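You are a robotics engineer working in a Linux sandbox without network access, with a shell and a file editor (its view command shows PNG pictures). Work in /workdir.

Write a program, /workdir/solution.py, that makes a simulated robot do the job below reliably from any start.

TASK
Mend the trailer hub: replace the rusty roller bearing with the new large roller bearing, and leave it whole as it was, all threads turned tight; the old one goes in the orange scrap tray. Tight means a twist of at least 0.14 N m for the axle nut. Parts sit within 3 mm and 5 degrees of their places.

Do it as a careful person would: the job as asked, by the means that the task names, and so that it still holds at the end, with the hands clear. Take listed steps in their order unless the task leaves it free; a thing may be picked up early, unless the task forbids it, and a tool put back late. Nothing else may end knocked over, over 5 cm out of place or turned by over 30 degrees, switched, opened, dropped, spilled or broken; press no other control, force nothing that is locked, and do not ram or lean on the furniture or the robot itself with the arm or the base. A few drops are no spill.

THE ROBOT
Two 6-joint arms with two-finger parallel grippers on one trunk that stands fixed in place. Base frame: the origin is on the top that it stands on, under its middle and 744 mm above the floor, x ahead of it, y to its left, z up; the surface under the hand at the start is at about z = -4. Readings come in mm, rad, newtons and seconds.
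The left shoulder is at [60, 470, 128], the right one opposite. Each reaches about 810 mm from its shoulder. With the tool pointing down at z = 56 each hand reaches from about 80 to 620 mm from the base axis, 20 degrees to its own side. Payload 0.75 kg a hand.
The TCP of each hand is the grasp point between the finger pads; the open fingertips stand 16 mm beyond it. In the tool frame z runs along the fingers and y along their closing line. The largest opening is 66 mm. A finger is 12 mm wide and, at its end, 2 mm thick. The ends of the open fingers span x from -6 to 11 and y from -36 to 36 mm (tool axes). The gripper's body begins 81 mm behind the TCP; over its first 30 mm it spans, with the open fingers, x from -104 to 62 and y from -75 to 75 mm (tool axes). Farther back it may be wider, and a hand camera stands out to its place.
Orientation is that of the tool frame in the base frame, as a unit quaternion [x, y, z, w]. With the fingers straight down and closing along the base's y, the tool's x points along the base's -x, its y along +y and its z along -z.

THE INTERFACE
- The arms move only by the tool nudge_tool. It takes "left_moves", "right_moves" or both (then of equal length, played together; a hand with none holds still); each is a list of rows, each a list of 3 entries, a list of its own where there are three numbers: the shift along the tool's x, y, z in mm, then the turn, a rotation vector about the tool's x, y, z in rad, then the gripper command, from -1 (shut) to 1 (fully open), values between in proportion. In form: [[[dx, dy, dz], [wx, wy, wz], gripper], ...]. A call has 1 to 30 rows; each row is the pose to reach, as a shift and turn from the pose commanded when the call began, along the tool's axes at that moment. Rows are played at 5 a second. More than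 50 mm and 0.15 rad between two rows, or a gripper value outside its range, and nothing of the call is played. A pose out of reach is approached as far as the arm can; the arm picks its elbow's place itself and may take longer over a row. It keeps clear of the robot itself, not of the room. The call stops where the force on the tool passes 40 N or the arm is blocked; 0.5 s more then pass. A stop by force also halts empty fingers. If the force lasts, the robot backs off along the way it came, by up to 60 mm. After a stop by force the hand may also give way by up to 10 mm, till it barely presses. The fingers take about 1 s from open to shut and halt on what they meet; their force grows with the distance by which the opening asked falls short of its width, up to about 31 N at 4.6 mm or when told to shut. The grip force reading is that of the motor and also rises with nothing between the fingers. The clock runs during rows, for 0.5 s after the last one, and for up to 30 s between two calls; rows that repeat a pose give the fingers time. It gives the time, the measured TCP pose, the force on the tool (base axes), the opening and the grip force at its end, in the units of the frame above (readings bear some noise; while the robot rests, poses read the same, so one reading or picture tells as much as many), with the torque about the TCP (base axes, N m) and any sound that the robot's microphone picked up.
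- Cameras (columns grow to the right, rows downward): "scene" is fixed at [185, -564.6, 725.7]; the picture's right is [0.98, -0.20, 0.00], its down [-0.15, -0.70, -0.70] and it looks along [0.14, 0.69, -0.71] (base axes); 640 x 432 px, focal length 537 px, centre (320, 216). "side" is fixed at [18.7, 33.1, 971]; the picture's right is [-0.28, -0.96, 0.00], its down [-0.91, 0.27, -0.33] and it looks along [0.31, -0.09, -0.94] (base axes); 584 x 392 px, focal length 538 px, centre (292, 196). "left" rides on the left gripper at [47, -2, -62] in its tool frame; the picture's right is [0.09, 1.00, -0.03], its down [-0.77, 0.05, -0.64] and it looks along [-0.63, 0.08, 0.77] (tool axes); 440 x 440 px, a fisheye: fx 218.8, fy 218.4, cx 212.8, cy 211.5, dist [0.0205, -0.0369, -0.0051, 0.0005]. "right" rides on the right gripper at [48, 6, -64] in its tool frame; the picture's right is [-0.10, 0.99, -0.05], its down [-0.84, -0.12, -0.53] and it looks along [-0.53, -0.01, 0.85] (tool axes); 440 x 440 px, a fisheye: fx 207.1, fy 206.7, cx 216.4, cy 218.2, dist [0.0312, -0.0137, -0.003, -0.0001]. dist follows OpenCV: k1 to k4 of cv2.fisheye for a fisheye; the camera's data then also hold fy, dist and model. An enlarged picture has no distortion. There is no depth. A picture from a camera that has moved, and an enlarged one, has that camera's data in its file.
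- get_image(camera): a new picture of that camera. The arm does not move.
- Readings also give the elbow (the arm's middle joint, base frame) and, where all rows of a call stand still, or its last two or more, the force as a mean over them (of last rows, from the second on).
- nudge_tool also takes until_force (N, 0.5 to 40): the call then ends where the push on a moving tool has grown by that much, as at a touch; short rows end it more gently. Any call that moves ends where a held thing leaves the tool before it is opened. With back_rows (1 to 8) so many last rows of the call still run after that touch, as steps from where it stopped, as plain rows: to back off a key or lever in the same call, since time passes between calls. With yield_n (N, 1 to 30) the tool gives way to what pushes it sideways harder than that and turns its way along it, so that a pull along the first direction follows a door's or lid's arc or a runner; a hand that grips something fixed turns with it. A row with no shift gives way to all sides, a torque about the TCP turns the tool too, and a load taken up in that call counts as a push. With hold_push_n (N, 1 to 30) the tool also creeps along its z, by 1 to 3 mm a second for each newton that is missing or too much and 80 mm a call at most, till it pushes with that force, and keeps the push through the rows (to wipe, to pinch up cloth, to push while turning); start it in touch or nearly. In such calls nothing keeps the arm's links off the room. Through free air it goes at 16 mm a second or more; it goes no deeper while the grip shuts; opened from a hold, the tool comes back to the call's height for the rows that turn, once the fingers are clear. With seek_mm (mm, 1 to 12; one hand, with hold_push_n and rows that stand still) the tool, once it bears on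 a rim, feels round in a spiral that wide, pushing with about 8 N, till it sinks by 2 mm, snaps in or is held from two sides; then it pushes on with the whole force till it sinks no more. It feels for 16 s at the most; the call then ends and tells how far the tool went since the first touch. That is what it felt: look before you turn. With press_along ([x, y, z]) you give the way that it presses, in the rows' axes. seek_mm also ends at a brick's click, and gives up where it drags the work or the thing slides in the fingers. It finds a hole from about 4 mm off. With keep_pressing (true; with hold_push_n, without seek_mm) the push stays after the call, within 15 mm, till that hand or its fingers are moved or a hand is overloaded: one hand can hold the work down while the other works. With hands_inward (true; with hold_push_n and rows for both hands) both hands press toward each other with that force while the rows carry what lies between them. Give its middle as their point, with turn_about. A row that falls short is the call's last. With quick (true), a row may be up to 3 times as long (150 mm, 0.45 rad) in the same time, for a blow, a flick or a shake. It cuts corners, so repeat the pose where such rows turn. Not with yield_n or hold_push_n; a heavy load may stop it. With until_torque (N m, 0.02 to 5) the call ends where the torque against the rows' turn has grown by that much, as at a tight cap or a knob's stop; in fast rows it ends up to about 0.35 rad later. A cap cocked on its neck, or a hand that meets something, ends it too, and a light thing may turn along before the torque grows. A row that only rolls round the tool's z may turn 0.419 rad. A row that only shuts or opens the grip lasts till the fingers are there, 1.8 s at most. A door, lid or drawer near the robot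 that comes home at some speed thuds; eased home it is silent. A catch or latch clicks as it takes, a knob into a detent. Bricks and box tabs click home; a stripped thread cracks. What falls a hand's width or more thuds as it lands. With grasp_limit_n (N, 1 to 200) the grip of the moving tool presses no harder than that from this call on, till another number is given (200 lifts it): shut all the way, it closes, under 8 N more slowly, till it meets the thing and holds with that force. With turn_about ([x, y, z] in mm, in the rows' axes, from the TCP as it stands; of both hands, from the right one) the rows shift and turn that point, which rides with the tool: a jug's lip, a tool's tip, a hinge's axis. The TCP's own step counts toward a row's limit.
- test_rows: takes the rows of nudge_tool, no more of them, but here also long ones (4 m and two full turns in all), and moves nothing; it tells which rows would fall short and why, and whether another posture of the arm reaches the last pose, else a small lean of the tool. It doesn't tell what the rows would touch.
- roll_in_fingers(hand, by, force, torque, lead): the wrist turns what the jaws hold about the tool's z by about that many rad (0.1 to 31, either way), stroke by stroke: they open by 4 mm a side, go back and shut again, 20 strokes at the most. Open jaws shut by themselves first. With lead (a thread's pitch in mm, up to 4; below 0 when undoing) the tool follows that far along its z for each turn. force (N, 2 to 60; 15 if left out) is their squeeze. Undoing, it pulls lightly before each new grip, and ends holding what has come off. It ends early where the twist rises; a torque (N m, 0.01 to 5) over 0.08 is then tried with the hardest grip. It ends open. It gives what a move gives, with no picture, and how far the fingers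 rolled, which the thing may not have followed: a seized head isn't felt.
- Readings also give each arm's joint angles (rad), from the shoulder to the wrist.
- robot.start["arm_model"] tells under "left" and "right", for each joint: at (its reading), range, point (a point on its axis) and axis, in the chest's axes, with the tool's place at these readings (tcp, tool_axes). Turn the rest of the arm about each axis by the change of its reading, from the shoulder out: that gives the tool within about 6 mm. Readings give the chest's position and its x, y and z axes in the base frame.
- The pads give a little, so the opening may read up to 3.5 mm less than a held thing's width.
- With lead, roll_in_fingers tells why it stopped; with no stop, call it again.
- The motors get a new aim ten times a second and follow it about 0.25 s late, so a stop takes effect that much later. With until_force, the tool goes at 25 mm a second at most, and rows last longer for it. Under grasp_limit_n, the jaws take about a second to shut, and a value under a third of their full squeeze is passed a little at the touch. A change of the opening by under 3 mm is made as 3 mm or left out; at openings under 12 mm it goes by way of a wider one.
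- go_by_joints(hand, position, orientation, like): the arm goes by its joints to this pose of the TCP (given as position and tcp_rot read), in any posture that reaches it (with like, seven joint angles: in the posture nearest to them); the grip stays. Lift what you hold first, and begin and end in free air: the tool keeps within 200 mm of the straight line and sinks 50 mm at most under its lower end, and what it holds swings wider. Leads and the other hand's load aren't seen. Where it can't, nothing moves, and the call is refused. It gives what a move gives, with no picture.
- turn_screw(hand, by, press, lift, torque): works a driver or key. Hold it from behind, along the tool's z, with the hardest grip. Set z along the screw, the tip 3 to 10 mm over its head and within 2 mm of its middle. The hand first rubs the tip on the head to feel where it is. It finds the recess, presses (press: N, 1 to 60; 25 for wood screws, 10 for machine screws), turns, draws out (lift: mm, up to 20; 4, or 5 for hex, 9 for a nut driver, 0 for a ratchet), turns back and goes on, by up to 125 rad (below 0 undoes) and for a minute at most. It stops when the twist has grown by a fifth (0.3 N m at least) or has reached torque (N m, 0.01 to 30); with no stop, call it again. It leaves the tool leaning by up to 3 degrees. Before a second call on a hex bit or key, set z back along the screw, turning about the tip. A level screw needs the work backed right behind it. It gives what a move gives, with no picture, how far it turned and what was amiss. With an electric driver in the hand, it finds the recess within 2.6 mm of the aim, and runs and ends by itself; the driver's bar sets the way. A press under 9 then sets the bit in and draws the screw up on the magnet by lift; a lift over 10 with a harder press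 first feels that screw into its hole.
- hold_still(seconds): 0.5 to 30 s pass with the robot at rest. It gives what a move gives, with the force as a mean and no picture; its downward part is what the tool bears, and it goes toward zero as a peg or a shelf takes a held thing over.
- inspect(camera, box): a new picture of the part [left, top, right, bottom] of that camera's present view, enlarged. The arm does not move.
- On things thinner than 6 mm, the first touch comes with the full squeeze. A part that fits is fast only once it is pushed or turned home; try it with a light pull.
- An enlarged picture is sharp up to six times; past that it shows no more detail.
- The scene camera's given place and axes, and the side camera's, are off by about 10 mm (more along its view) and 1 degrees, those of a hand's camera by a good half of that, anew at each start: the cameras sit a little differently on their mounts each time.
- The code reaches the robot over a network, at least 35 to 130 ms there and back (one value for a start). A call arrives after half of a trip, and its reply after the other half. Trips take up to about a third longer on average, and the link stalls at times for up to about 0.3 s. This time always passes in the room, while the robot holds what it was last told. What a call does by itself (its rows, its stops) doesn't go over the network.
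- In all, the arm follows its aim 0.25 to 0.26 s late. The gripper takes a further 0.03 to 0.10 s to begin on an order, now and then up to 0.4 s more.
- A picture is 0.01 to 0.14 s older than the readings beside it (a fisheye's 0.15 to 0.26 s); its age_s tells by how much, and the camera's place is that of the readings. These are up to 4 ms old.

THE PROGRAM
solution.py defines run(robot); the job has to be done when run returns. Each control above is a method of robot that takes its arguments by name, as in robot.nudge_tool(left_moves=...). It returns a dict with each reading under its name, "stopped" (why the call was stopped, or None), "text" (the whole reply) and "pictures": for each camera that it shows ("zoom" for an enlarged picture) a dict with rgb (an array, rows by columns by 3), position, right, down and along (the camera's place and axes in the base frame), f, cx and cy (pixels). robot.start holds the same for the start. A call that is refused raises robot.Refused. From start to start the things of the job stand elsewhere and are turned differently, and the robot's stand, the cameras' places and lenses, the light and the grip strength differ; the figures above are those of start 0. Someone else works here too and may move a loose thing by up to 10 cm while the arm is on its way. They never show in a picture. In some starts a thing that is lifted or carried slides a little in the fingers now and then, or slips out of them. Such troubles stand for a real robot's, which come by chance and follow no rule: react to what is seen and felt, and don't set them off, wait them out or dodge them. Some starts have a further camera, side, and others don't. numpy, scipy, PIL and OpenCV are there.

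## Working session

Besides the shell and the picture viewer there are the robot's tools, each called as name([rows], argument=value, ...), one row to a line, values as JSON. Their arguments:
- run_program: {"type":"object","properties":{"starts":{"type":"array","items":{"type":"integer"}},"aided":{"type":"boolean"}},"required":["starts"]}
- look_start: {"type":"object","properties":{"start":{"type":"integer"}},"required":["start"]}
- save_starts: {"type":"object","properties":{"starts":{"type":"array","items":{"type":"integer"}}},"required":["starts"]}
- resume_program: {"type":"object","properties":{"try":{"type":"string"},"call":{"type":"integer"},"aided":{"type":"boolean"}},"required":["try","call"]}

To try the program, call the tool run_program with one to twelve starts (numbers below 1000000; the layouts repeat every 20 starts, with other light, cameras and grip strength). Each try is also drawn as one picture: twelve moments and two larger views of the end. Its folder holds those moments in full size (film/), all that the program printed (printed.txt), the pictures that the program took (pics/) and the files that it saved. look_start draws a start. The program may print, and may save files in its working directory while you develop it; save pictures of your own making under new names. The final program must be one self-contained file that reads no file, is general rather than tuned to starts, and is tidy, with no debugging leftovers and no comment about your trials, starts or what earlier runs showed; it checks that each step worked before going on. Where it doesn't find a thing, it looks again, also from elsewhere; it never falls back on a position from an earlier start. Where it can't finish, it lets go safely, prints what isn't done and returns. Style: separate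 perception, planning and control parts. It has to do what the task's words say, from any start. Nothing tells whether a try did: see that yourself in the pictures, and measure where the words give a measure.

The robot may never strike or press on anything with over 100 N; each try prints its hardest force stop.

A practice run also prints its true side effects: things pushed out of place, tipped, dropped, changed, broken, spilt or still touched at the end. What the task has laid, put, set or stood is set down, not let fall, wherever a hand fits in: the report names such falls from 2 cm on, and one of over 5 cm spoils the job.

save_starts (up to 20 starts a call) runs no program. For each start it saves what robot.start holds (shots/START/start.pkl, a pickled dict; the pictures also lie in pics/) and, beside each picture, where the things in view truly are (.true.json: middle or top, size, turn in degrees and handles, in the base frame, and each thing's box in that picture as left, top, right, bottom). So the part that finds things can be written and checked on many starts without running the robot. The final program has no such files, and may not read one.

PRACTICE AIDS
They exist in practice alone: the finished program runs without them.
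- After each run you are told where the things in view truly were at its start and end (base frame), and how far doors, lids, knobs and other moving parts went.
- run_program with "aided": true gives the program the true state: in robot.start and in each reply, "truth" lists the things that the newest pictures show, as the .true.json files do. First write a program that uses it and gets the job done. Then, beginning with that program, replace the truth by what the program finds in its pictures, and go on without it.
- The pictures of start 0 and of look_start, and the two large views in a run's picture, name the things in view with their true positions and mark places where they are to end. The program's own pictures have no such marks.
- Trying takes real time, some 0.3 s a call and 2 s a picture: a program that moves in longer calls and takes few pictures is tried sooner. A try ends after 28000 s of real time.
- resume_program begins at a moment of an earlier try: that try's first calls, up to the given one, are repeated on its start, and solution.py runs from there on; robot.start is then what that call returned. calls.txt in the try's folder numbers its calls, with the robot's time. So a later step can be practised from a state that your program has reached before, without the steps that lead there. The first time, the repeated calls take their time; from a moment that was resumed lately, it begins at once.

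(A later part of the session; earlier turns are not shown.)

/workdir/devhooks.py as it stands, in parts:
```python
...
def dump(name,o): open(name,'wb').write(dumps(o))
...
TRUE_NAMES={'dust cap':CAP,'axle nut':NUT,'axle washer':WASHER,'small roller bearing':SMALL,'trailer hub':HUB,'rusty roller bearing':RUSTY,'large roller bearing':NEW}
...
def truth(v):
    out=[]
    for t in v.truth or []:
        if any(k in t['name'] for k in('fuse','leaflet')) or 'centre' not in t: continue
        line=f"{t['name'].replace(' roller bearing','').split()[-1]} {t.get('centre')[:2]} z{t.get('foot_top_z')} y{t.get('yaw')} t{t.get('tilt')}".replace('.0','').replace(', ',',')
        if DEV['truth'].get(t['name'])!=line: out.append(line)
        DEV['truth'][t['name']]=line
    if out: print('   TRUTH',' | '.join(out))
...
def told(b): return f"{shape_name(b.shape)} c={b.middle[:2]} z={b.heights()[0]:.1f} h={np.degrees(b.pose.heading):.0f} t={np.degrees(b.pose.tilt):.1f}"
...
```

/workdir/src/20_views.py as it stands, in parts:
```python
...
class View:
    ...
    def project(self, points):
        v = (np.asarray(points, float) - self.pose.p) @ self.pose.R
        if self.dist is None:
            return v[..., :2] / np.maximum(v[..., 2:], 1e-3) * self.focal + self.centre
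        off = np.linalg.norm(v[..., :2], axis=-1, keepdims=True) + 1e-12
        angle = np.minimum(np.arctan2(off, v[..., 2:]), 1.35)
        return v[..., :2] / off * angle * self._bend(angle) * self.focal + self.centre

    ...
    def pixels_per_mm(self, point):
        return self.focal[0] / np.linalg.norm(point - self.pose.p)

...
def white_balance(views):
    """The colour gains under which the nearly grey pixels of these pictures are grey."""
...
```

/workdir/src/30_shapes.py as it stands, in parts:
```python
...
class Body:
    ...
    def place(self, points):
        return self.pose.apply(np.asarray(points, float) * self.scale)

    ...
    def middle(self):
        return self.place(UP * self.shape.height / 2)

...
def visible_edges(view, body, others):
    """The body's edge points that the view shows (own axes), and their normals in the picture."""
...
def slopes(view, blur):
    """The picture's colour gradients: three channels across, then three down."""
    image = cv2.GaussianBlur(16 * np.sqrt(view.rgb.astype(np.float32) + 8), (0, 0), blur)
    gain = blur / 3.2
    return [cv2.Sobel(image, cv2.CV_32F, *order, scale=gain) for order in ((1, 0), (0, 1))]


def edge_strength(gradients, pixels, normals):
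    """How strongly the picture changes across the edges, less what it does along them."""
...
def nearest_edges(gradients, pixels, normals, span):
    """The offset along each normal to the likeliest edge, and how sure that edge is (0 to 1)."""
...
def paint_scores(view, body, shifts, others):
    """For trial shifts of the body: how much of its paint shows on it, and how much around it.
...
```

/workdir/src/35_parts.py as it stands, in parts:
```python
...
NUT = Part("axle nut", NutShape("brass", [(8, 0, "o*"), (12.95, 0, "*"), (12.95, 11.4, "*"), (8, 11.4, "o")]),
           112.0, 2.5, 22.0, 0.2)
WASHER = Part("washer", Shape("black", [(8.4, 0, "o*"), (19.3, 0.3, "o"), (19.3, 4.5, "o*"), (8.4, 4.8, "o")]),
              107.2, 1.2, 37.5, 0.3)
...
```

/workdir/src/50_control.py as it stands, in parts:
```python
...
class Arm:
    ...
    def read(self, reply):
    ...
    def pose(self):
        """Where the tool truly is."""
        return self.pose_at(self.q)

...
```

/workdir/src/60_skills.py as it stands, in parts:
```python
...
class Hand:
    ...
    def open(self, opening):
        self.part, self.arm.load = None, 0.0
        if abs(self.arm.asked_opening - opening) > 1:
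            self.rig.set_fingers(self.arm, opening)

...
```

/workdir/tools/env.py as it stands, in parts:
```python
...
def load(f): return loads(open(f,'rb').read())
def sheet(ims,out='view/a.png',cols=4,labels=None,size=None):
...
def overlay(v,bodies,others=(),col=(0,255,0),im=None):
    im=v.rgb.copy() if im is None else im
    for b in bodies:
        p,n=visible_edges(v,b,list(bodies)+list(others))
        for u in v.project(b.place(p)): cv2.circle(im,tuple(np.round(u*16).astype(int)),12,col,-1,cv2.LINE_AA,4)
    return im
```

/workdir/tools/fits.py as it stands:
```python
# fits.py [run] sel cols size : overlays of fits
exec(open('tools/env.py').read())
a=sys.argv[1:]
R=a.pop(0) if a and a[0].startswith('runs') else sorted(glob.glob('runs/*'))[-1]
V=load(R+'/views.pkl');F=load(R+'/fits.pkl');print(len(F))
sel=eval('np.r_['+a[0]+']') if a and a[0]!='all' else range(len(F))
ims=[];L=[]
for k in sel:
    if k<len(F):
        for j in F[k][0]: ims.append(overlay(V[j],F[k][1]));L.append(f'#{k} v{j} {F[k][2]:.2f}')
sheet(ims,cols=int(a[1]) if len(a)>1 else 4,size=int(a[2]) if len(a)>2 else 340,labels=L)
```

```bash
cd /workdir && cat > /tmp/g.py <<'E'
exec(open('tools/env.py').read())
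np.set_printoptions(precision=3)
for R in sorted(glob.glob('runs/06[134]*')):
    try: V=load(R+'/views.pkl')
    except Exception as e: print(R,e); continue
    out=R[5:]
    for h in 'left','right':
        f=[v for v in V if v.name==h and v.dist is not None][:12]
        z=[v for v in V if v.name==h and v.dist is None]
        out+=f" | {h[0]} fish {white_balance(f)} zoom({len(z)}) {white_balance(z) if z else ''}"
    print(out, 'used', [v for v in V if v.dist is None][-1].gains)
E
python3 /tmp/g.py
```

```text
061_start80 | l fish [0.939 1.018 1.047] zoom(5) [0.949 0.993 1.061] | r fish [1.02  1.025 0.956] zoom(125) [1.022 0.975 1.003] used [1.042 0.98  0.98 ]
061_start82 | l fish [0.983 1.008 1.01 ] zoom(160) [1.122 0.91  0.979] | r fish [1.011 0.977 1.013] zoom(327) [1.01  1.001 0.989] used [1.029 1.003 0.969]
061_start83 | l fish [0.997 0.978 1.026] zoom(5) [1.018 0.977 1.005] | r fish [1.008 0.988 1.004] zoom(128) [1.031 0.966 1.004] used [1.046 0.968 0.988]
061_start85 | l fish [1.027 0.997 0.977] zoom(5) [1.002 0.989 1.009] | r fish [0.976 0.994 1.031] zoom(119) [0.97  0.994 1.037] used [0.991 0.998 1.011]
061_start86 | l fish [1.04  0.996 0.966] zoom(500) [0.999 0.989 1.012] | r fish [1.036 1.018 0.948] zoom(171) [1.013 0.981 1.006] used [1.025 0.996 0.979]
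061_start89 | l fish [0.998 0.967 1.035] zoom(106) [0.985 1.03  0.985] | r fish [1.042 1.002 0.958] zoom(21) [1.03  1.024 0.948] used [1.007 1.032 0.962]
063_start120 | l fish [0.871 1.022 1.124] zoom(5) [0.957 1.    1.045] | r fish [1.005 1.013 0.982] zoom(108) [1.044 0.99  0.968] used [1.055 0.991 0.957]
063_start121 | l fish [0.991 1.008 1.001] zoom(76) [0.985 1.021 0.994] | r fish [1.035 0.989 0.977] zoom(6) [1.138 0.95  0.925] used [0.995 1.022 0.983]
063_start122 | l fish [0.978 1.02  1.002] zoom(5) [1.004 1.009 0.987] | r fish [1.03  0.969 1.002] zoom(83) [1.047 1.011 0.944] used [1.056 1.014 0.934]
063_start124 | l fish [0.967 1.013 1.021] zoom(167) [0.937 1.038 1.028] | r fish [0.98  1.004 1.017] zoom(68) [0.921 1.038 1.045] used [0.963 1.048 0.992]
063_start125 | l fish [0.999 0.996 1.006] zoom(7) [0.991 1.021 0.988] | r fish [1.023 1.032 0.947] zoom(75) [1.022 1.016 0.963] used [1.031 1.016 0.955]
063_start126 | l fish [0.985 1.039 0.977] zoom(239) [1.024 0.97  1.008] | r fish [1.033 1.023 0.946] zoom(68) [1.044 0.983 0.974] used [1.041 0.971 0.99 ]
063_start128 | l fish [0.974 1.016 1.01 ] zoom(5) [0.95  0.989 1.065] | r fish [0.99  1.016 0.994] zoom(99) [0.979 0.999 1.022] used [0.993 1.002 1.005]
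063_start129 | l fish [1.002 1.012 0.986] zoom(78) [1.061 0.994 0.948] | r fish [1.024 1.01  0.967] zoom(6) [1.024 0.996 0.981] used [1.068 0.996 0.94 ]
064_start140 | l fish [1.094 0.991 0.922] zoom(14) [0.865 1.023 1.13 ] | r fish [0.988 0.974 1.039] zoom(67) [0.969 1.027 1.005] used [0.981 1.029 0.99 ]
064_start141 | l fish [0.94  1.032 1.031] zoom(269) [0.967 0.977 1.059] | r fish [0.994 1.047 0.962] zoom(34) [0.985 0.973 1.043] used [0.976 0.979 1.046]
064_start142 | l fish [1.004 1.034 0.963] zoom(6) [1.023 1.019 0.96 ] | r fish [1.09  0.997 0.92 ] zoom(97) [1.122 1.032 0.863] used [1.122 1.032 0.864]
064_start143 | l fish [0.98  1.026 0.995] zoom(6) [0.984 0.98  1.037] | r fish [0.993 1.029 0.978] zoom(78) [1.059 0.973 0.97 ] used [1.069 0.973 0.961]
064_start144 | l fish [0.946 1.033 1.023] zoom(91) [1.03  0.981 0.99 ] | r fish [0.988 1.018 0.995] zoom(10) [1.037 0.972 0.993] used [1.04  0.983 0.978]
064_start145 | l fish [0.97  0.99  1.041] zoom(68) [0.972 1.026 1.002] | r fish [1.034 1.023 0.946] zoom(93) [1.017 1.02  0.964] used [1.038 1.024 0.941]
064_start146 | l fish [0.969 1.022 1.009] zoom(74) [1.053 0.991 0.959] | r fish [1.051 0.968 0.983] zoom(6) [1.124 0.98  0.908] used [1.063 0.991 0.949]
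064_start147 | l fish [1.025 1.024 0.952] zoom(5) [1.022 1.022 0.957] | r fish [1.084 0.993 0.929] zoom(115) [1.079 1.025 0.904] used [1.081 1.026 0.902]
```

```bash
cd /workdir && cat > /tmp/g.py <<'E'
exec(open('tools/env.py').read())
ims=[];L=[]
for R in ['064_start140','063_start120','063_start121','061_start82']:
    V=load('runs/'+R+'/views.pkl')
    for h in 'left','right':
        f=[v for v in V if v.name==h and v.dist is not None]
        z=[v for v in V if v.name==h and v.dist is None]
        for v in (f[0],z[1],z[-1]): ims.append(v.rgb);L.append(f'{R[-3:]} {h} v{v.k}')
sheet(ims,cols=6,size=250,labels=L)
E
python3 /tmp/g.py
```

```text
(no output)
```

View /workdir/view/a.png

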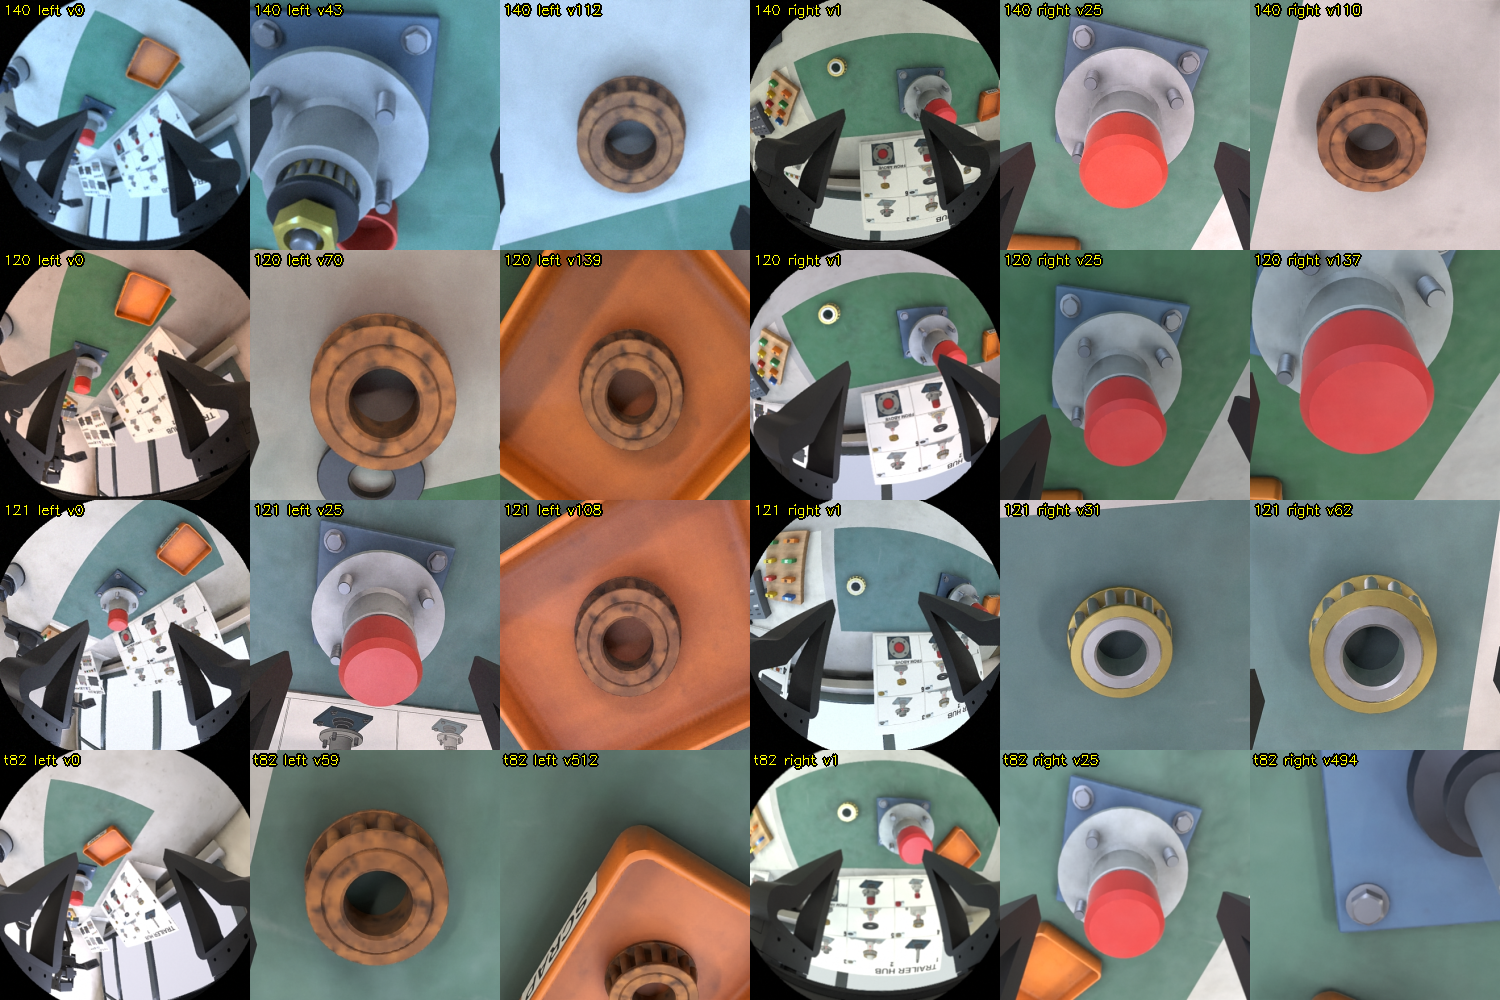

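```bash
cd /workdir && grep -n "washer" runs/064_start141/printed.txt | grep -v "UNSURE" | cut -c1-170 | head -40; grep -n -B1 "washer is not where" runs/064_start141/printed.txt | grep SEE | cut -c1-170
```

```text
69:   TRUTH washer [373,106] z[103,108] y-95 t0 | nut [372,106] z[111,122] y92 t0
139:   SEE#22 washer c=[374.7 106.6] z=102.5 h=38 t=0.2 d=[ 0.8 -0.4 -0.3] sup=0.84 paint=1.00  0.2s
143:   SEE#24 washer c=[374.6 107.2] z=102.7 h=38 t=1.0 d=[0.7 0.2 0.1] sup=0.85 paint=1.00  0.2s
161:   TRUTH hub [259,139] z[-4,50] y-97 t0 | small [259,139] z[43,60] y-94 t0 | washer [309,224] z[-4,1] y-154 t180 | cap [299,301] z[-4,29] y-57 t0
308:Mishap: the washer is not where it was.
309:CHECKPOINT 358 find washer
344:   SEE#62 washer c=[310.9 125.4] z=-4.3 h=17 t=57.1 d=[ 9.2 -9.  -8.8] sup=0.51 paint=0.31  1.6s
355:   SEE#67 washer c=[311.3 224.3] z=-4.7 h=38 t=0.6 d=[-1.6  1.1 -0.2] sup=0.50 paint=0.81  1.0s
359:   SEE#69 washer c=[311.3 224.2] z=-5.2 h=38 t=0.8 d=[-0.  -0.1 -0.5] sup=0.49 paint=0.75  1.0s
373:   SEE#75 washer c=[311.2 223.8] z=-5.0 h=38 t=1.9 d=[-0.8  1.8 -0.3] sup=0.49 paint=0.81  2.1s
377:   SEE#77 washer c=[311.1 224.6] z=-4.4 h=38 t=1.4 d=[-0.2  0.8  0.5] sup=0.47 paint=0.81  1.4s
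392:   SEE#83 washer c=[311.3 224.6] z=-3.9 h=38 t=1.3 d=[-0.7 -1.4  0.7] sup=0.49 paint=0.81  1.0s
396:   SEE#85 washer c=[311.5 224.6] z=-4.5 h=37 t=2.2 d=[ 0.3  0.1 -0.3] sup=0.52 paint=0.88  2.2s
451:CHECKPOINT 553 put_on washer
455:Mishap: the washer is not where it was.
456:CHECKPOINT 557 find washer
460:   SEE#95 washer c=[311.2 224.5] z=-4.7 h=37 t=3.2 d=[-0.3 -0.1  0.1] sup=0.51 paint=0.86  0.8s
464:   SEE#97 washer c=[311.3 224. ] z=-5.4 h=37 t=2.9 d=[ 0.1 -0.5 -0.8] sup=0.48 paint=0.75  0.8s
470:   SEE#99 washer c=[311.3 224.8] z=-4.4 h=37 t=1.0 d=[-0.2  0.2  0.2] sup=0.49 paint=0.75  0.8s
474:   SEE#101 washer c=[311.2 224.1] z=-4.8 h=37 t=2.3 d=[-0.1 -0.8 -0.1] sup=0.49 paint=0.81  0.8s
489:   SEE#107 washer c=[311.3 224.5] z=-4.0 h=37 t=0.4 d=[-2.7 -1.5  0.5] sup=0.48 paint=0.88  0.9s
493:   SEE#109 washer c=[311.2 224.7] z=-4.5 h=37 t=1.3 d=[-0.1  0.1 -0.3] sup=0.50 paint=0.81  0.9s
509:   SEE#115 washer c=[311.2 224.2] z=-4.7 h=37 t=1.1 d=[-0.8 -1.8 -0.1] sup=0.48 paint=0.75  0.8s
513:   SEE#117 washer c=[311.2 224.2] z=-4.9 h=37 t=0.8 d=[-0.   0.  -0.2] sup=0.49 paint=0.81  1.2s
535:   SEE#125 washer c=[311.2 224. ] z=-5.2 h=37 t=2.5 d=[-2.8  2.  -0.3] sup=0.50 paint=0.81  0.9s
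539:   SEE#127 washer c=[311.2 224.3] z=-5.7 h=37 t=2.7 d=[ 0.   0.4 -0.3] sup=0.49 paint=0.81  0.8s
549:   SEE#131 washer c=[311.3 223.8] z=-4.8 h=37 t=1.6 d=[-0.7  1.8 -0.1] sup=0.50 paint=0.81  0.9s
553:   SEE#133 washer c=[311.1 224.2] z=-4.8 h=37 t=1.1 d=[-0.2  0.5 -0.1] sup=0.49 paint=0.75  0.8s
571:   SEE#139 washer c=[495.5 -52.9] z=-20.1 h=15 t=61.3 d=[ 5.5  9.1 -0.1] sup=0.42 paint=0.55  1.6s
572:   SEE#140 washer c=[491.8 -47.7] z=9.4 h=-20 t=92.9 d=[ 1.8 14.3 13.9] sup=0.45 paint=0.71  1.5s
579:   SEE#142 washer c=[493.5 -36.4] z=-13.3 h=-15 t=92.2 d=[-2.  16.5  8.3] sup=0.49 paint=0.59  1.5s
580:   SEE#143 washer c=[495.  -53.9] z=-21.3 h=13 t=64.1 d=[-0.5 -1.  -0.8] sup=0.43 paint=0.47  0.2s
649:   SEE#166 washer c=[311.5 224.2] z=-5.1 h=37 t=2.3 d=[-0.1 -0.5 -0.6] sup=0.51 paint=0.81  0.7s
653:   SEE#168 washer c=[311.4 224.1] z=-5.4 h=37 t=2.6 d=[-0.1 -0.1 -0.2] sup=0.50 paint=0.75  0.8s
659:   SEE#170 washer c=[311.3 224. ] z=-5.1 h=37 t=0.8 d=[-0.2 -0.7 -0.5] sup=0.51 paint=0.81  0.8s
663:   SEE#172 washer c=[311.3 224.3] z=-4.7 h=37 t=0.5 d=[-0.   0.3  0.3] sup=0.51 paint=0.81  0.8s
665:CHECKPOINT 882 put_on washer
669:Mishap: the washer is not where it was.
670:CHECKPOINT 886 find washer
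674:   SEE#175 washer c=[311.1 224.1] z=-4.7 h=37 t=1.2 d=[-0.1 -0.2  0.1] sup=0.47 paint=0.69  0.8s
307-   SEE#45 washer c=[267.3 132.2] z=59.8 h=38 t=0.1 d=[ 6.4 -7.   0. ] sup=0.17 paint=-1.15 UNSURE 0.2s
454-   SEE#94 washer c=[311.  225.1] z=-4.0 h=37 t=0.0 d=[-0.5  0.5  0. ] sup=0.22 paint=1.00 UNSURE 0.1s
668-   SEE#174 washer c=[312.  224.4] z=-4.6 h=37 t=0.0 d=[0.7 0.1 0.1] sup=0.22 paint=1.00 UNSURE 0.1s
693-   SEE#183 washer c=[312.1 224.7] z=-4.9 h=37 t=0.0 d=[0.8 0.5 0.1] sup=0.22 paint=1.00 UNSURE 0.1s
718-   SEE#192 washer c=[312. 225.] z=-5.3 h=37 t=0.0 d=[0.6 1.  0. ] sup=0.22 paint=1.00 UNSURE 0.1s
820-   SEE#233 washer c=[311.8 224.6] z=-4.7 h=37 t=0.0 d=[0.4 0.5 0. ] sup=0.23 paint=1.00 UNSURE 0.1s
845-   SEE#242 washer c=[312.  224.5] z=-4.8 h=37 t=0.1 d=[0.7 0.5 0.1] sup=0.23 paint=1.00 UNSURE 0.1s
889-   SEE#259 washer c=[311.4 224.9] z=-4.1 h=37 t=0.0 d=[ 0.3  0.3 -0. ] sup=0.21 paint=1.00 UNSURE 0.1s
```

```bash
cd /workdir && python3 tools/fits.py runs/064_start141 85,94,62,142 4 380
```

```text
260
```

View /workdir/view/a.png

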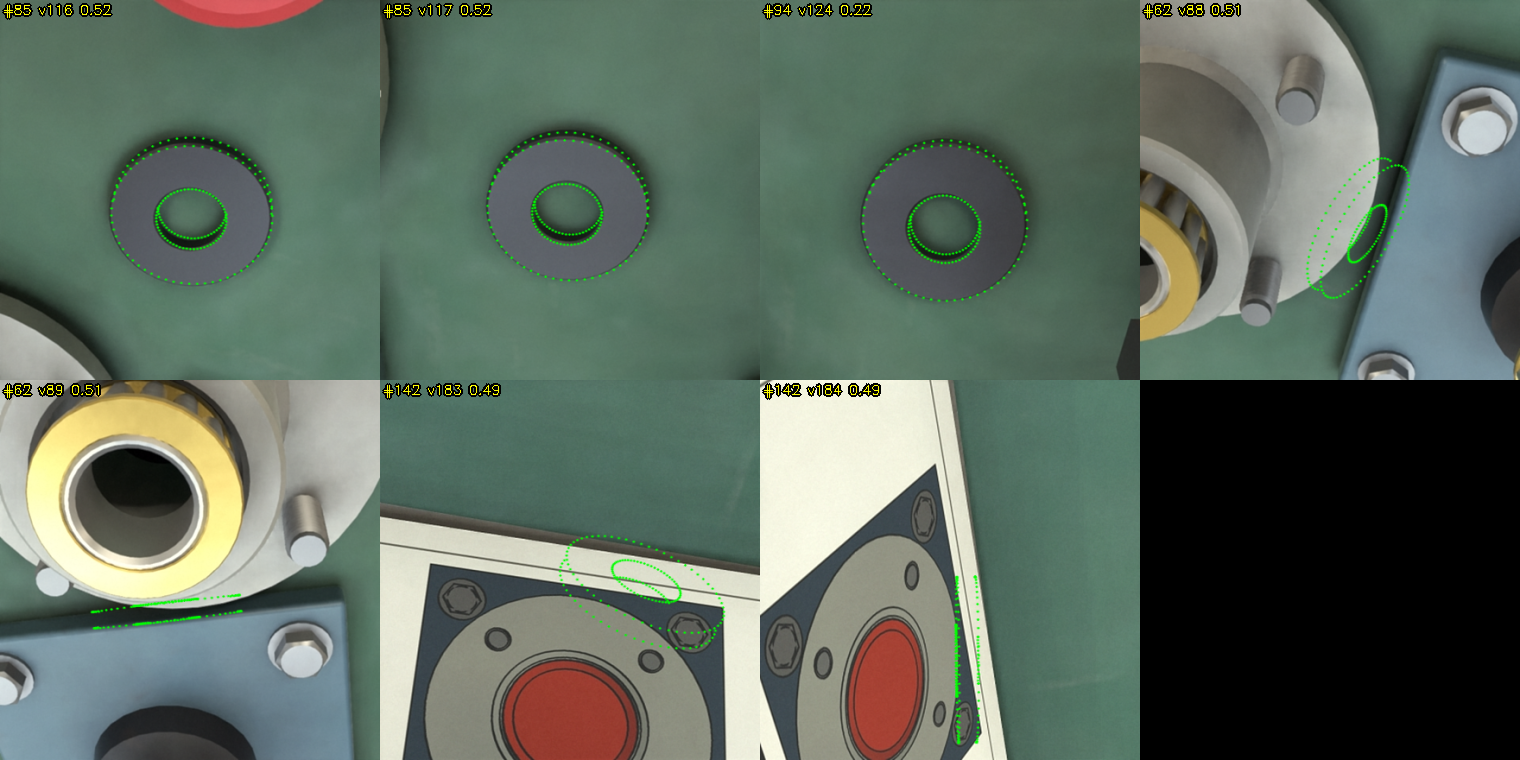

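```bash
cd /workdir && nproc && cat > /tmp/sup.py <<'E'
exec(open('tools/env.py').read())
import multiprocessing as mp
NAMES={v:k for k,v in TRUE_NAMES.items()}
def sup(views,body):
    res={k:[] for k in 'abc'}
    for view in views:
        points,normals=visible_edges(view,body,[])
        if not len(points): continue
        pixels=view.project(body.place(points));span=max(2.0,0.5*view.pixels_per_mm(body.middle))
        offsets=np.arange(-np.ceil(span)-1,np.ceil(span)+2)
        across,clean=edge_strength(slopes(view,1.2),pixels[:,None]+offsets[:,None]*normals[:,None],normals[:,None])
        before,here,after=across[:,:-2],across[:,1:-1],across[:,2:]
        fine=offsets[1:-1]+np.clip(0.5*(before-after)/np.minimum(before-2*here+after,-1e-6),-1,1)
        g=np.linalg.norm(np.dstack(slopes(view,1.2)),axis=-1)
        for k,level in (('a',50),('b',np.clip(0.3*np.percentile(across.max(1),80)**2,5,50)),('c',np.clip(0.15*np.percentile(g,99)**2,5,50))):
            s=((here>=before)&(here>after))*clean[:,1:-1]**2/(clean[:,1:-1]**2+level)
            res[k]+=list(s[np.arange(len(s)),(s*np.exp(-(fine/span)**2)).argmax(1)])
    return [sum(res[k])/max(len(res[k]),90*len(views)) for k in 'abc']
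def one(R):
    out=[]
    try: V=load(R+'/views.pkl');F=load(R+'/fits.pkl')
    except Exception: return out
    for i,(ks,bs,s) in enumerate(F):
        if len(bs)!=1: continue
        b=bs[0];part=next((p for p in NAMES if p.shape is b.shape),None)
        if part is None: continue
        vs=[V[k] for k in ks];t=None
        for v in V[:ks[-1]+1][::-1]:
            t=next((t for t in v.truth or [] if t['name']==NAMES[part] and 'centre' in t),None)
            if t: break
        if not t: continue
        fresh=v in vs
        d=np.linalg.norm(np.array(t['centre'][:2])-b.middle[:2]);dz=np.mean(t['foot_top_z'])-b.middle[2]
        dt=abs(t['tilt']-np.degrees(b.pose.tilt))
        if part in (NUT,WASHER): dt=min(dt,abs(180-t['tilt']-np.degrees(b.pose.tilt)))
        paint=np.mean([paint_scores(v,b,np.zeros((1,3)),[])[0] for v in vs])
        a,bb,c=sup(vs,b)
        out.append((R[5:],i,part.name,len(vs),d,dz,dt,fresh,s,a,bb,c,float(paint)))
    return out
with mp.Pool(4) as p: rows=sum(p.map(one,sorted(glob.glob('runs/06[34]*'))),[])
pickle.dump(rows,open('/tmp/sup.pkl','wb'));print(len(rows))
E
time python3 /tmp/sup.py; cat > /tmp/sup2.py <<'E'
import pickle,numpy as np
np.set_printoptions(precision=2,suppress=True,linewidth=200)
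rows=pickle.load(open('/tmp/sup.pkl','rb'))
for name in sorted({r[2] for r in rows}):
    for label,f in (('true',lambda r:r[4]<7 and abs(r[5])<7 and r[6]<12),('false',lambda r:(r[4]>12 or abs(r[5])>12) and r[12]>0.25)):
        a=np.array([[r[8]]+[r[8]*r[k]/max(r[9],1e-3) for k in (10,11)] for r in rows if r[2]==name and f(r)])
        if len(a): print(name,label,len(a),*[np.percentile(a[:,k],[0,5,25,50] if label=='true' else [50,90,98,100]) for k in range(3)])
E
python3 /tmp/sup2.py
```

```text
2
2126
axle nut true 265 [0.72 0.85 0.89 0.91] [0.72 0.85 0.89 0.91] [0.72 0.85 0.89 0.91]
axle nut false 12 [0.91 0.93 0.93 0.93] [0.91 0.93 0.93 0.93] [0.91 0.93 0.93 0.93]
dust cap true 161 [0.58 0.67 0.81 0.86] [0.58 0.67 0.81 0.86] [0.58 0.67 0.81 0.86]
dust cap false 10 [0.22 0.83 0.83 0.83] [0.22 0.83 0.83 0.83] [0.22 0.83 0.83 0.83]
hub true 116 [0.26 0.58 0.68 0.73] [0.26 0.58 0.68 0.73] [0.26 0.58 0.68 0.73]
hub false 2 [0.73 0.75 0.76 0.76] [0.73 0.75 0.76 0.76] [0.73 0.75 0.76 0.76]
new bearing true 98 [0.78 0.88 0.92 0.94] [0.78 0.88 0.92 0.94] [0.78 0.88 0.92 0.94]
new bearing false 25 [0.22 0.46 0.85 0.91] [0.23 0.46 0.85 0.91] [0.22 0.46 0.85 0.91]
rusty bearing true 112 [0.   0.69 0.86 0.88] [0.03 0.69 0.86 0.88] [0.   0.69 0.86 0.88]
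rusty bearing false 174 [0.25 0.47 0.67 0.84] [0.26 0.47 0.67 0.84] [0.25 0.47 0.67 0.84]
small bearing true 29 [0.45 0.53 0.62 0.68] [0.45 0.53 0.62 0.68] [0.45 0.53 0.62 0.68]
small bearing false 66 [0.31 0.45 0.46 0.47] [0.31 0.46 0.5  0.54] [0.31 0.45 0.46 0.47]
washer true 143 [0.21 0.44 0.5  0.79] [0.21 0.44 0.5  0.79] [0.21 0.44 0.5  0.79]
washer false 80 [0.24 0.42 0.59 0.74] [0.25 0.43 0.59 0.74] [0.24 0.42 0.59 0.74]
real	0m39.541s
user	1m12.252s
sys	0m4.004s
```

```bash
cd /workdir && cat > /tmp/g.py <<'E'
exec(open('tools/env.py').read())
rows=pickle.load(open('/tmp/sup.pkl','rb'))
print([(r[0],r[1],round(r[8],2),round(float(r[9]),2)) for r in rows if r[2]=='washer' and r[4]<7 and abs(r[5])<7 and r[6]<12 and r[8]<0.6])
R='runs/064_start141';V=load(R+'/views.pkl');F=load(R+'/fits.pkl')
ks,(b,),s=F[94];v=V[ks[0]]
p,n=visible_edges(v,b,[]);px=v.project(b.place(p));span=max(2,0.5*v.pixels_per_mm(b.middle))
o,su=nearest_edges(slopes(v,1.2),px,n,span);print(len(p),span,v.rgb.shape);print(np.c_[np.hypot(p[:,0],p[:,1]),p[:,2],o,su][::6].T)
g=np.linalg.norm(np.dstack(slopes(v,1.2)),axis=-1)
x0,y0=(px.min(0)-20).astype(int);x1,y1=(px.max(0)+20).astype(int)
sheet([v.rgb[y0:y1,x0:x1],overlay(v,[b])[y0:y1,x0:x1],np.dstack([np.clip(g*10,0,255).astype(np.uint8)]*3)[y0:y1,x0:x1]],cols=3,size=450)
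E
python3 /tmp/g.py
```

```text
[('063_start122', 42, np.float32(0.51), 0.51), ('064_start141', 67, np.float32(0.5), 0.87), ('064_start141', 69, np.float32(0.49), 0.86), ('064_start141', 75, np.float32(0.49), 0.85), ('064_start141', 77, np.float32(0.47), 0.88), ('064_start141', 83, np.float32(0.49), 0.84), ('064_start141', 85, np.float32(0.52), 0.83), ('064_start141', 94, np.float32(0.22), 0.81), ('064_start141', 95, np.float32(0.51), 0.84), ('064_start141', 97, np.float32(0.48), 0.8), ('064_start141', 99, np.float32(0.49), 0.85), ('064_start141', 101, np.float32(0.49), 0.83), ('064_start141', 107, np.float32(0.48), 0.82), ('064_start141', 109, np.float32(0.5), 0.86), ('064_start141', 115, np.float32(0.48), 0.85), ('064_start141', 117, np.float32(0.49), 0.88), ('064_start141', 125, np.float32(0.5), 0.84), ('064_start141', 127, np.float32(0.49), 0.86), ('064_start141', 131, np.float32(0.5), 0.85), ('064_start141', 133, np.float32(0.49), 0.87), ('064_start141', 166, np.float32(0.51), 0.84), ('064_start141', 168, np.float32(0.5), 0.82), ('064_start141', 170, np.float32(0.51), 0.87), ('064_start141', 172, np.float32(0.51), 0.89), ('064_start141', 174, np.float32(0.22), 0.79), ('064_start141', 175, np.float32(0.47), 0.85), ('064_start141', 177, np.float32(0.5), 0.87), ('064_start141', 179, np.float32(0.46), 0.72), ('064_start141', 181, np.float32(0.5), 0.88), ('064_start141', 183, np.float32(0.22), 0.78), ('064_start141', 184, np.float32(0.5), 0.87), ('064_start141', 186, np.float32(0.49), 0.84), ('064_start141', 188, np.float32(0.47), 0.81), ('064_start141', 190, np.float32(0.5), 0.88), ('064_start141', 192, np.float32(0.22), 0.8), ('064_start141', 193, np.float32(0.51), 0.88), ('064_start141', 195, np.float32(0.48), 0.86), ('064_start141', 197, np.float32(0.5), 0.88), ('064_start141',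 199, np.float32(0.47), 0.87), ('064_start141', 205, np.float32(0.49), 0.83), ('064_start141', 207, np.float32(0.47), 0.86), ('064_start141', 213, np.float32(0.49), 0.87), ('064_start141', 215, np.float32(0.48), 0.86), ('064_start141', 221, np.float32(0.52), 0.84), ('064_start141', 223, np.float32(0.49), 0.81), ('064_start141', 229, np.float32(0.5), 0.84), ('064_start141', 231, np.float32(0.5), 0.83), ('064_start141', 233, np.float32(0.23), 0.78), ('064_start141', 234, np.float32(0.5), 0.85), ('064_start141', 236, np.float32(0.49), 0.82), ('064_start141', 238, np.float32(0.5), 0.89), ('064_start141', 240, np.float32(0.51), 0.87), ('064_start141', 242, np.float32(0.23), 0.77), ('064_start141', 243, np.float32(0.49), 0.86), ('064_start141', 245, np.float32(0.5), 0.86), ('064_start141', 247, np.float32(0.44), 0.78), ('064_start141', 249, np.float32(0.5), 0.86), ('064_start141', 255, np.float32(0.5), 0.85), ('064_start141', 257, np.float32(0.51), 0.88), ('064_start141', 259, np.float32(0.21), 0.79)]
179 2.363807579522817 (440, 440, 3)
[[ 8.4  8.4  8.4  8.4  8.4  8.4 19.3 19.3 19.3 19.3 19.3 19.3 19.3 19.3 19.3 19.3 19.3 19.3 19.3 19.3  8.4  8.4  8.4  8.4  8.4  8.4  8.4  8.4  8.4  8.4]
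 [ 0.   0.   0.   0.   0.   0.   0.3  0.3  0.3  0.3  4.5  4.5  4.5  4.5  4.5  4.5  4.5  4.5  4.5  4.5  4.8  4.8  4.8  4.8  4.8  4.8  4.8  4.8  4.8  4.8]
 [ 1.5 -2.7 -4.  -0.7  0.1  1.1  1.5 -1.2  2.2  2.   0.3  0.3 -0.8 -1.   0.8 -0.6 -0.9 -0.2  0.9 -1.2  1.2  0.7 -0.2 -1.7  0.2 -0.5 -4.  -0.2  2.   3.2]
 [ 1.   0.9  0.   0.9  0.9  1.   0.3  0.9  0.9  1.   0.9  0.9  0.8  0.8  0.9  1.   1.   0.9  0.8  0.8  1.   0.9  1.   1.   0.7  0.7  0.   0.9  1.   1. ]]
```

View /workdir/view/a.png

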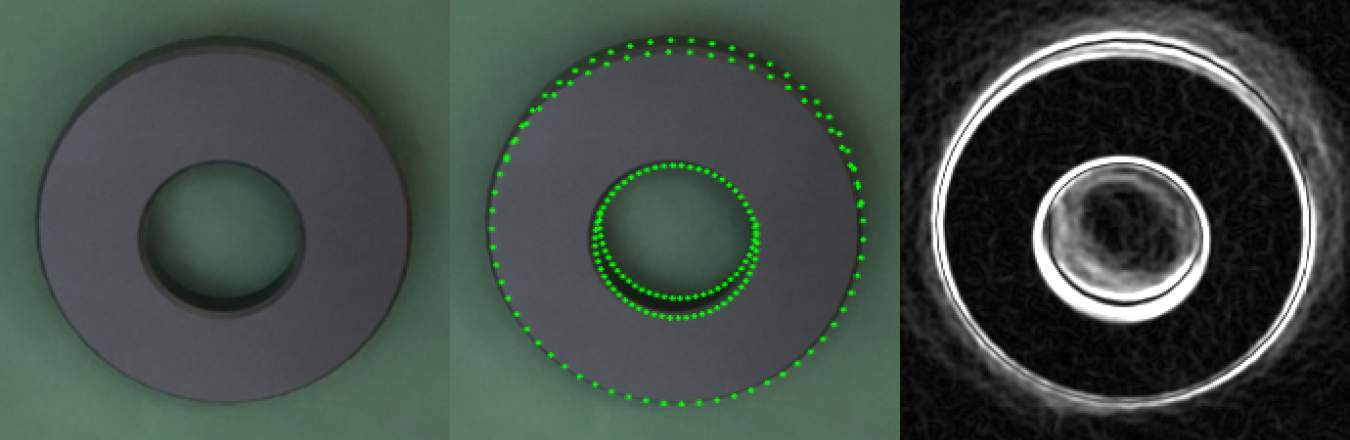

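```bash
cd /workdir && cat > /tmp/g.py <<'E'
exec(open('tools/env.py').read())
j=load('runs/064_start141/state_553.pkl')
for b in j.bench.bodies.values(): print(told(b))
E
python3 /tmp/g.py; grep -n "TRUTH.*nut\|INJ\|inject" runs/064_start141/printed.txt | cut -c1-220 | tail; sed -n 140,175p runs/064_start141/printed.txt | cut -c1-170; cat exp_anydrop.py exp_full.py
```

```text
rusty bearing c=[411.2 325.6] z=-0.6 h=68 t=0.6
hub c=[373.8 107.6] z=37.6 h=38 t=0.3
axle nut c=[186.1  22.4] z=-4.5 h=-81 t=0.2
dust cap c=[287.1 228.3] z=-4.2 h=60 t=0.3
small bearing c=[374.2 107.3] z=85.9 h=40 t=0.3
washer c=[311.5 224.6] z=-4.5 h=37 t=2.2
new bearing c=[374.1 107.2] z=33.8 h=22 t=0.7
69:   TRUTH washer [373,106] z[103,108] y-95 t0 | nut [372,106] z[111,122] y92 t0
84:   TRUTH nut [372,106] z[112,124] y-19 t0
94:   TRUTH nut [372,106] z[114,125] y-78 t0
103:   TRUTH nut [372,106] z[116,127] y-139 t0
114:   TRUTH nut [372,106] z[117,129] y161 t0
124:Mishap: INJECT 138 off 208
131:   TRUTH nut [184,22] z[-4,8] y-20 t0
155:Mishap: INJECT 145 off 119
  [195] 407 l nu3 tip=[373.1 106.4 128.3] ax=[ 0.1 -0. ] y=0.49 F=[ 6 -7  1] Tz=-0.01 w=65.9 
  [196] 408 l nu1 tip=[375.1 107.7 118.9] ax=[ 0.3 -0.3] y=0.48 F=[ 2 -2  3] Tz=0.02 w=65.9 
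   SEE#23 hub c=[374.1 107.4] z=37.9 h=38 t=0.4 d=[ 0.1  0.4 -0. ] sup=0.82 paint=1.00  0.6s
   SEE#24 washer c=[374.6 107.2] z=102.7 h=38 t=1.0 d=[0.7 0.2 0.1] sup=0.85 paint=1.00  0.2s
  [199] 412 l nu6 tip=[373.7 106.9  98. ] ax=[-0.1 -0. ] y=0.49 F=[ 2 -2  3] Tz=0.0 w=65.9 
     lag -0.1 None
  [200] 414 l nu5 tip=[373.6 106.7  82.9] ax=[ 0.1 -0.2] y=0.49 F=[ 0 -1  3] Tz=-0.01 w=65.9 
     lag 0.8 None
  [201] 415 l nu5 tip=[374.7 107.   67.5] ax=[ 0.1 -0.2] y=0.48 F=[ 1 -2  3] Tz=-0.01 w=65.9 
     lag 1.4 None
     trim 5 miss [-0.1  0.3  0.9]
  [207] 421 l nu2 tip=[374.2 107.1  67.7] ax=[-0.1  0. ] y=0.48 F=[-5  4  0] Tz=0.0 w=50.3 
  [208] 426 l nu19 tip=[376.2 105.7 166.5] ax=[ 0.  -0.2] y=0.48 F=[-6  7 -9] Tz=-0.03 w=50.3 
  [209] 427 l nu1 tip=[377.1 104.5 175.9] ax=[ 0.1 -0.3] y=0.48 F=[-7  7 -8] Tz=0.02 w=50.3 
  [210] 433 l nu28 tip=[256.8 126.7 174.2] ax=[-0.3 -0.1] y=0.67 F=[ 5 -6 -3] Tz=0.02 w=50.3 
Mishap: INJECT 145 off 119
  [211] 434 l nu2 tip=[256.1 127.1 180.3] ax=[ 0.2 -0.9] y=0.68 F=[ 3 -4  0] Tz=0.0 w=60.7 {'heard': 'thud'}
  [213] 437 l nu2 tip=[255.9 127.1 180.2] ax=[ 0.2 -0.9] y=0.68 F=[ 1 -2 -1] Tz=-0.02 w=65.5 
Mishap: the hub slipped out of the fingers.
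CHECKPOINT 213 find hub
  [214] 439 l nu6 tip=[221.4 144.   82.6] ax=[0.  0.1] y=0.65 F=[ 0 -1  2] Tz=-0.01 w=65.5 
   TRUTH hub [259,139] z[-4,50] y-97 t0 | small [259,139] z[43,60] y-94 t0 | washer [309,224] z[-4,1] y-154 t180 | cap [299,301] z[-4,29] y-57 t0
  [217] 443 l nu11 tip=[259.1 164.4  80.5] ax=[ 0.1 -0.2] y=-0.65 F=[-4  4 -1] Tz=0.04 w=65.5 
   SEE#25 hub c=[261.  139.1] z=-5.4 h=38 t=0.6 d=[ 5.  12.  -0.7] sup=0.76 paint=1.00  2.4s
CHECKPOINT 219 take_off rusty bearing
  [220] 450 l nu12 tip=[408.6 344.8 148.5] ax=[-0.3  0.1] y=0.00 F=[-5  2 -2] Tz=-0.01 w=65.5 
   TRUTH rusty [372,106] z[34,50] y-97 t0
   tray [410.1 325.2  -0.4] [ 98.7 117.1] 6.009006023406982
  [223] 455 l nu13 tip=[374.1 108.3 138.8] ax=[-0.2  0.2] y=-0.00 F=[-5  6 -2] Tz=0.02 w=65.5 
  [224] 456 l nu4 tip=[373.7 106.7  91.9] ax=[0. 0.] y=-0.00 F=[ 1 -1  3] Tz=0.01 w=65.5 
   SEE#26 rusty bearing c=[374.3 107.5] z=34.1 h=39 t=0.4 d=[0.3 0.5 0.1] sup=0.87 paint=0.92  0.3s
  [227] 459 l nu3 tip=[375.  107.8  68.7] ax=[ 0.2 -0.2] y=0.00 F=[ 0 -2  1] Tz=0.02 w=65.5 
  [228] 460 l nu1 tip=[374.2 107.8  60.8] ax=[-0.   0.1] y=-0.00 F=[ 2 -1  3] Tz=-0.02 w=65.5 
   SEE#27 rusty bearing c=[374.3 107.6] z=34.2 h=39 t=0.1 d=[0.4 0.5 0. ] sup=0.84 paint=0.90  0.5s
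  [231] 463 l nu2 tip=[373.9 108.1  58.7] ax=[-0.   0.1] y=-0.01 F=[ 2 -2  2] Tz=-0.02 w=59.6 
  [232] 464 l nu5 tip=[373.8 107.6  40.4] ax=[-0. -0.] y=0.00 F=[ 1 -1  1] Tz=0.0 w=59.6 
DROPS={}
_travel=Hand.travel
def _dev_travel(s,goal):
    if not DROPS:
        rng=np.random.default_rng(int(abs(s.bench.table)*1e5));DROPS['rng']=rng
        for k in rng.choice(5,2,replace=False): DROPS[(CAP,NUT,HUB,RUSTY,NEW)[k]]=1
        print('Mishap: PLAN',[p.name for p in DROPS if p!='rng'])
    if s.part and DROPS.get(s.part):
        DROPS[s.part]=0;rng=DROPS['rng']
        way=[s.arm.pose]+plan_way(s.arm,s.bench,s.part,goal)
        lengths=np.array([np.linalg.norm(a.p-b.p) for a,b in zip(way,way[1:])])
        k=rng.choice(len(lengths),p=lengths/lengths.sum())
        for pose in way[1:k+1]: s.move(pose,20.0)
        s.move(next(s.arm.poses_between(way[k],way[k+1],[rng.uniform(0.05,0.95)])),20.0)
        b=s.bench.bodies[s.part];print('Mishap: INJECT',round(b.ground[2]),'off',round(level_distance(b.middle,s.bench.spindle.pose.p)))
        s.rig.set_fingers(s.arm,s.width+10)
        s.width=100;s.check_hold(True)
    _travel(s,goal)
Hand.travel=_dev_travel
def experiment(robot,job):
    job=job or Job(robot)
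    job.finish();print('GAVE UP '+str(job.not_done()) if job.not_done() else 'DONE')
    checkpoint(job,'end');job.leave()
```

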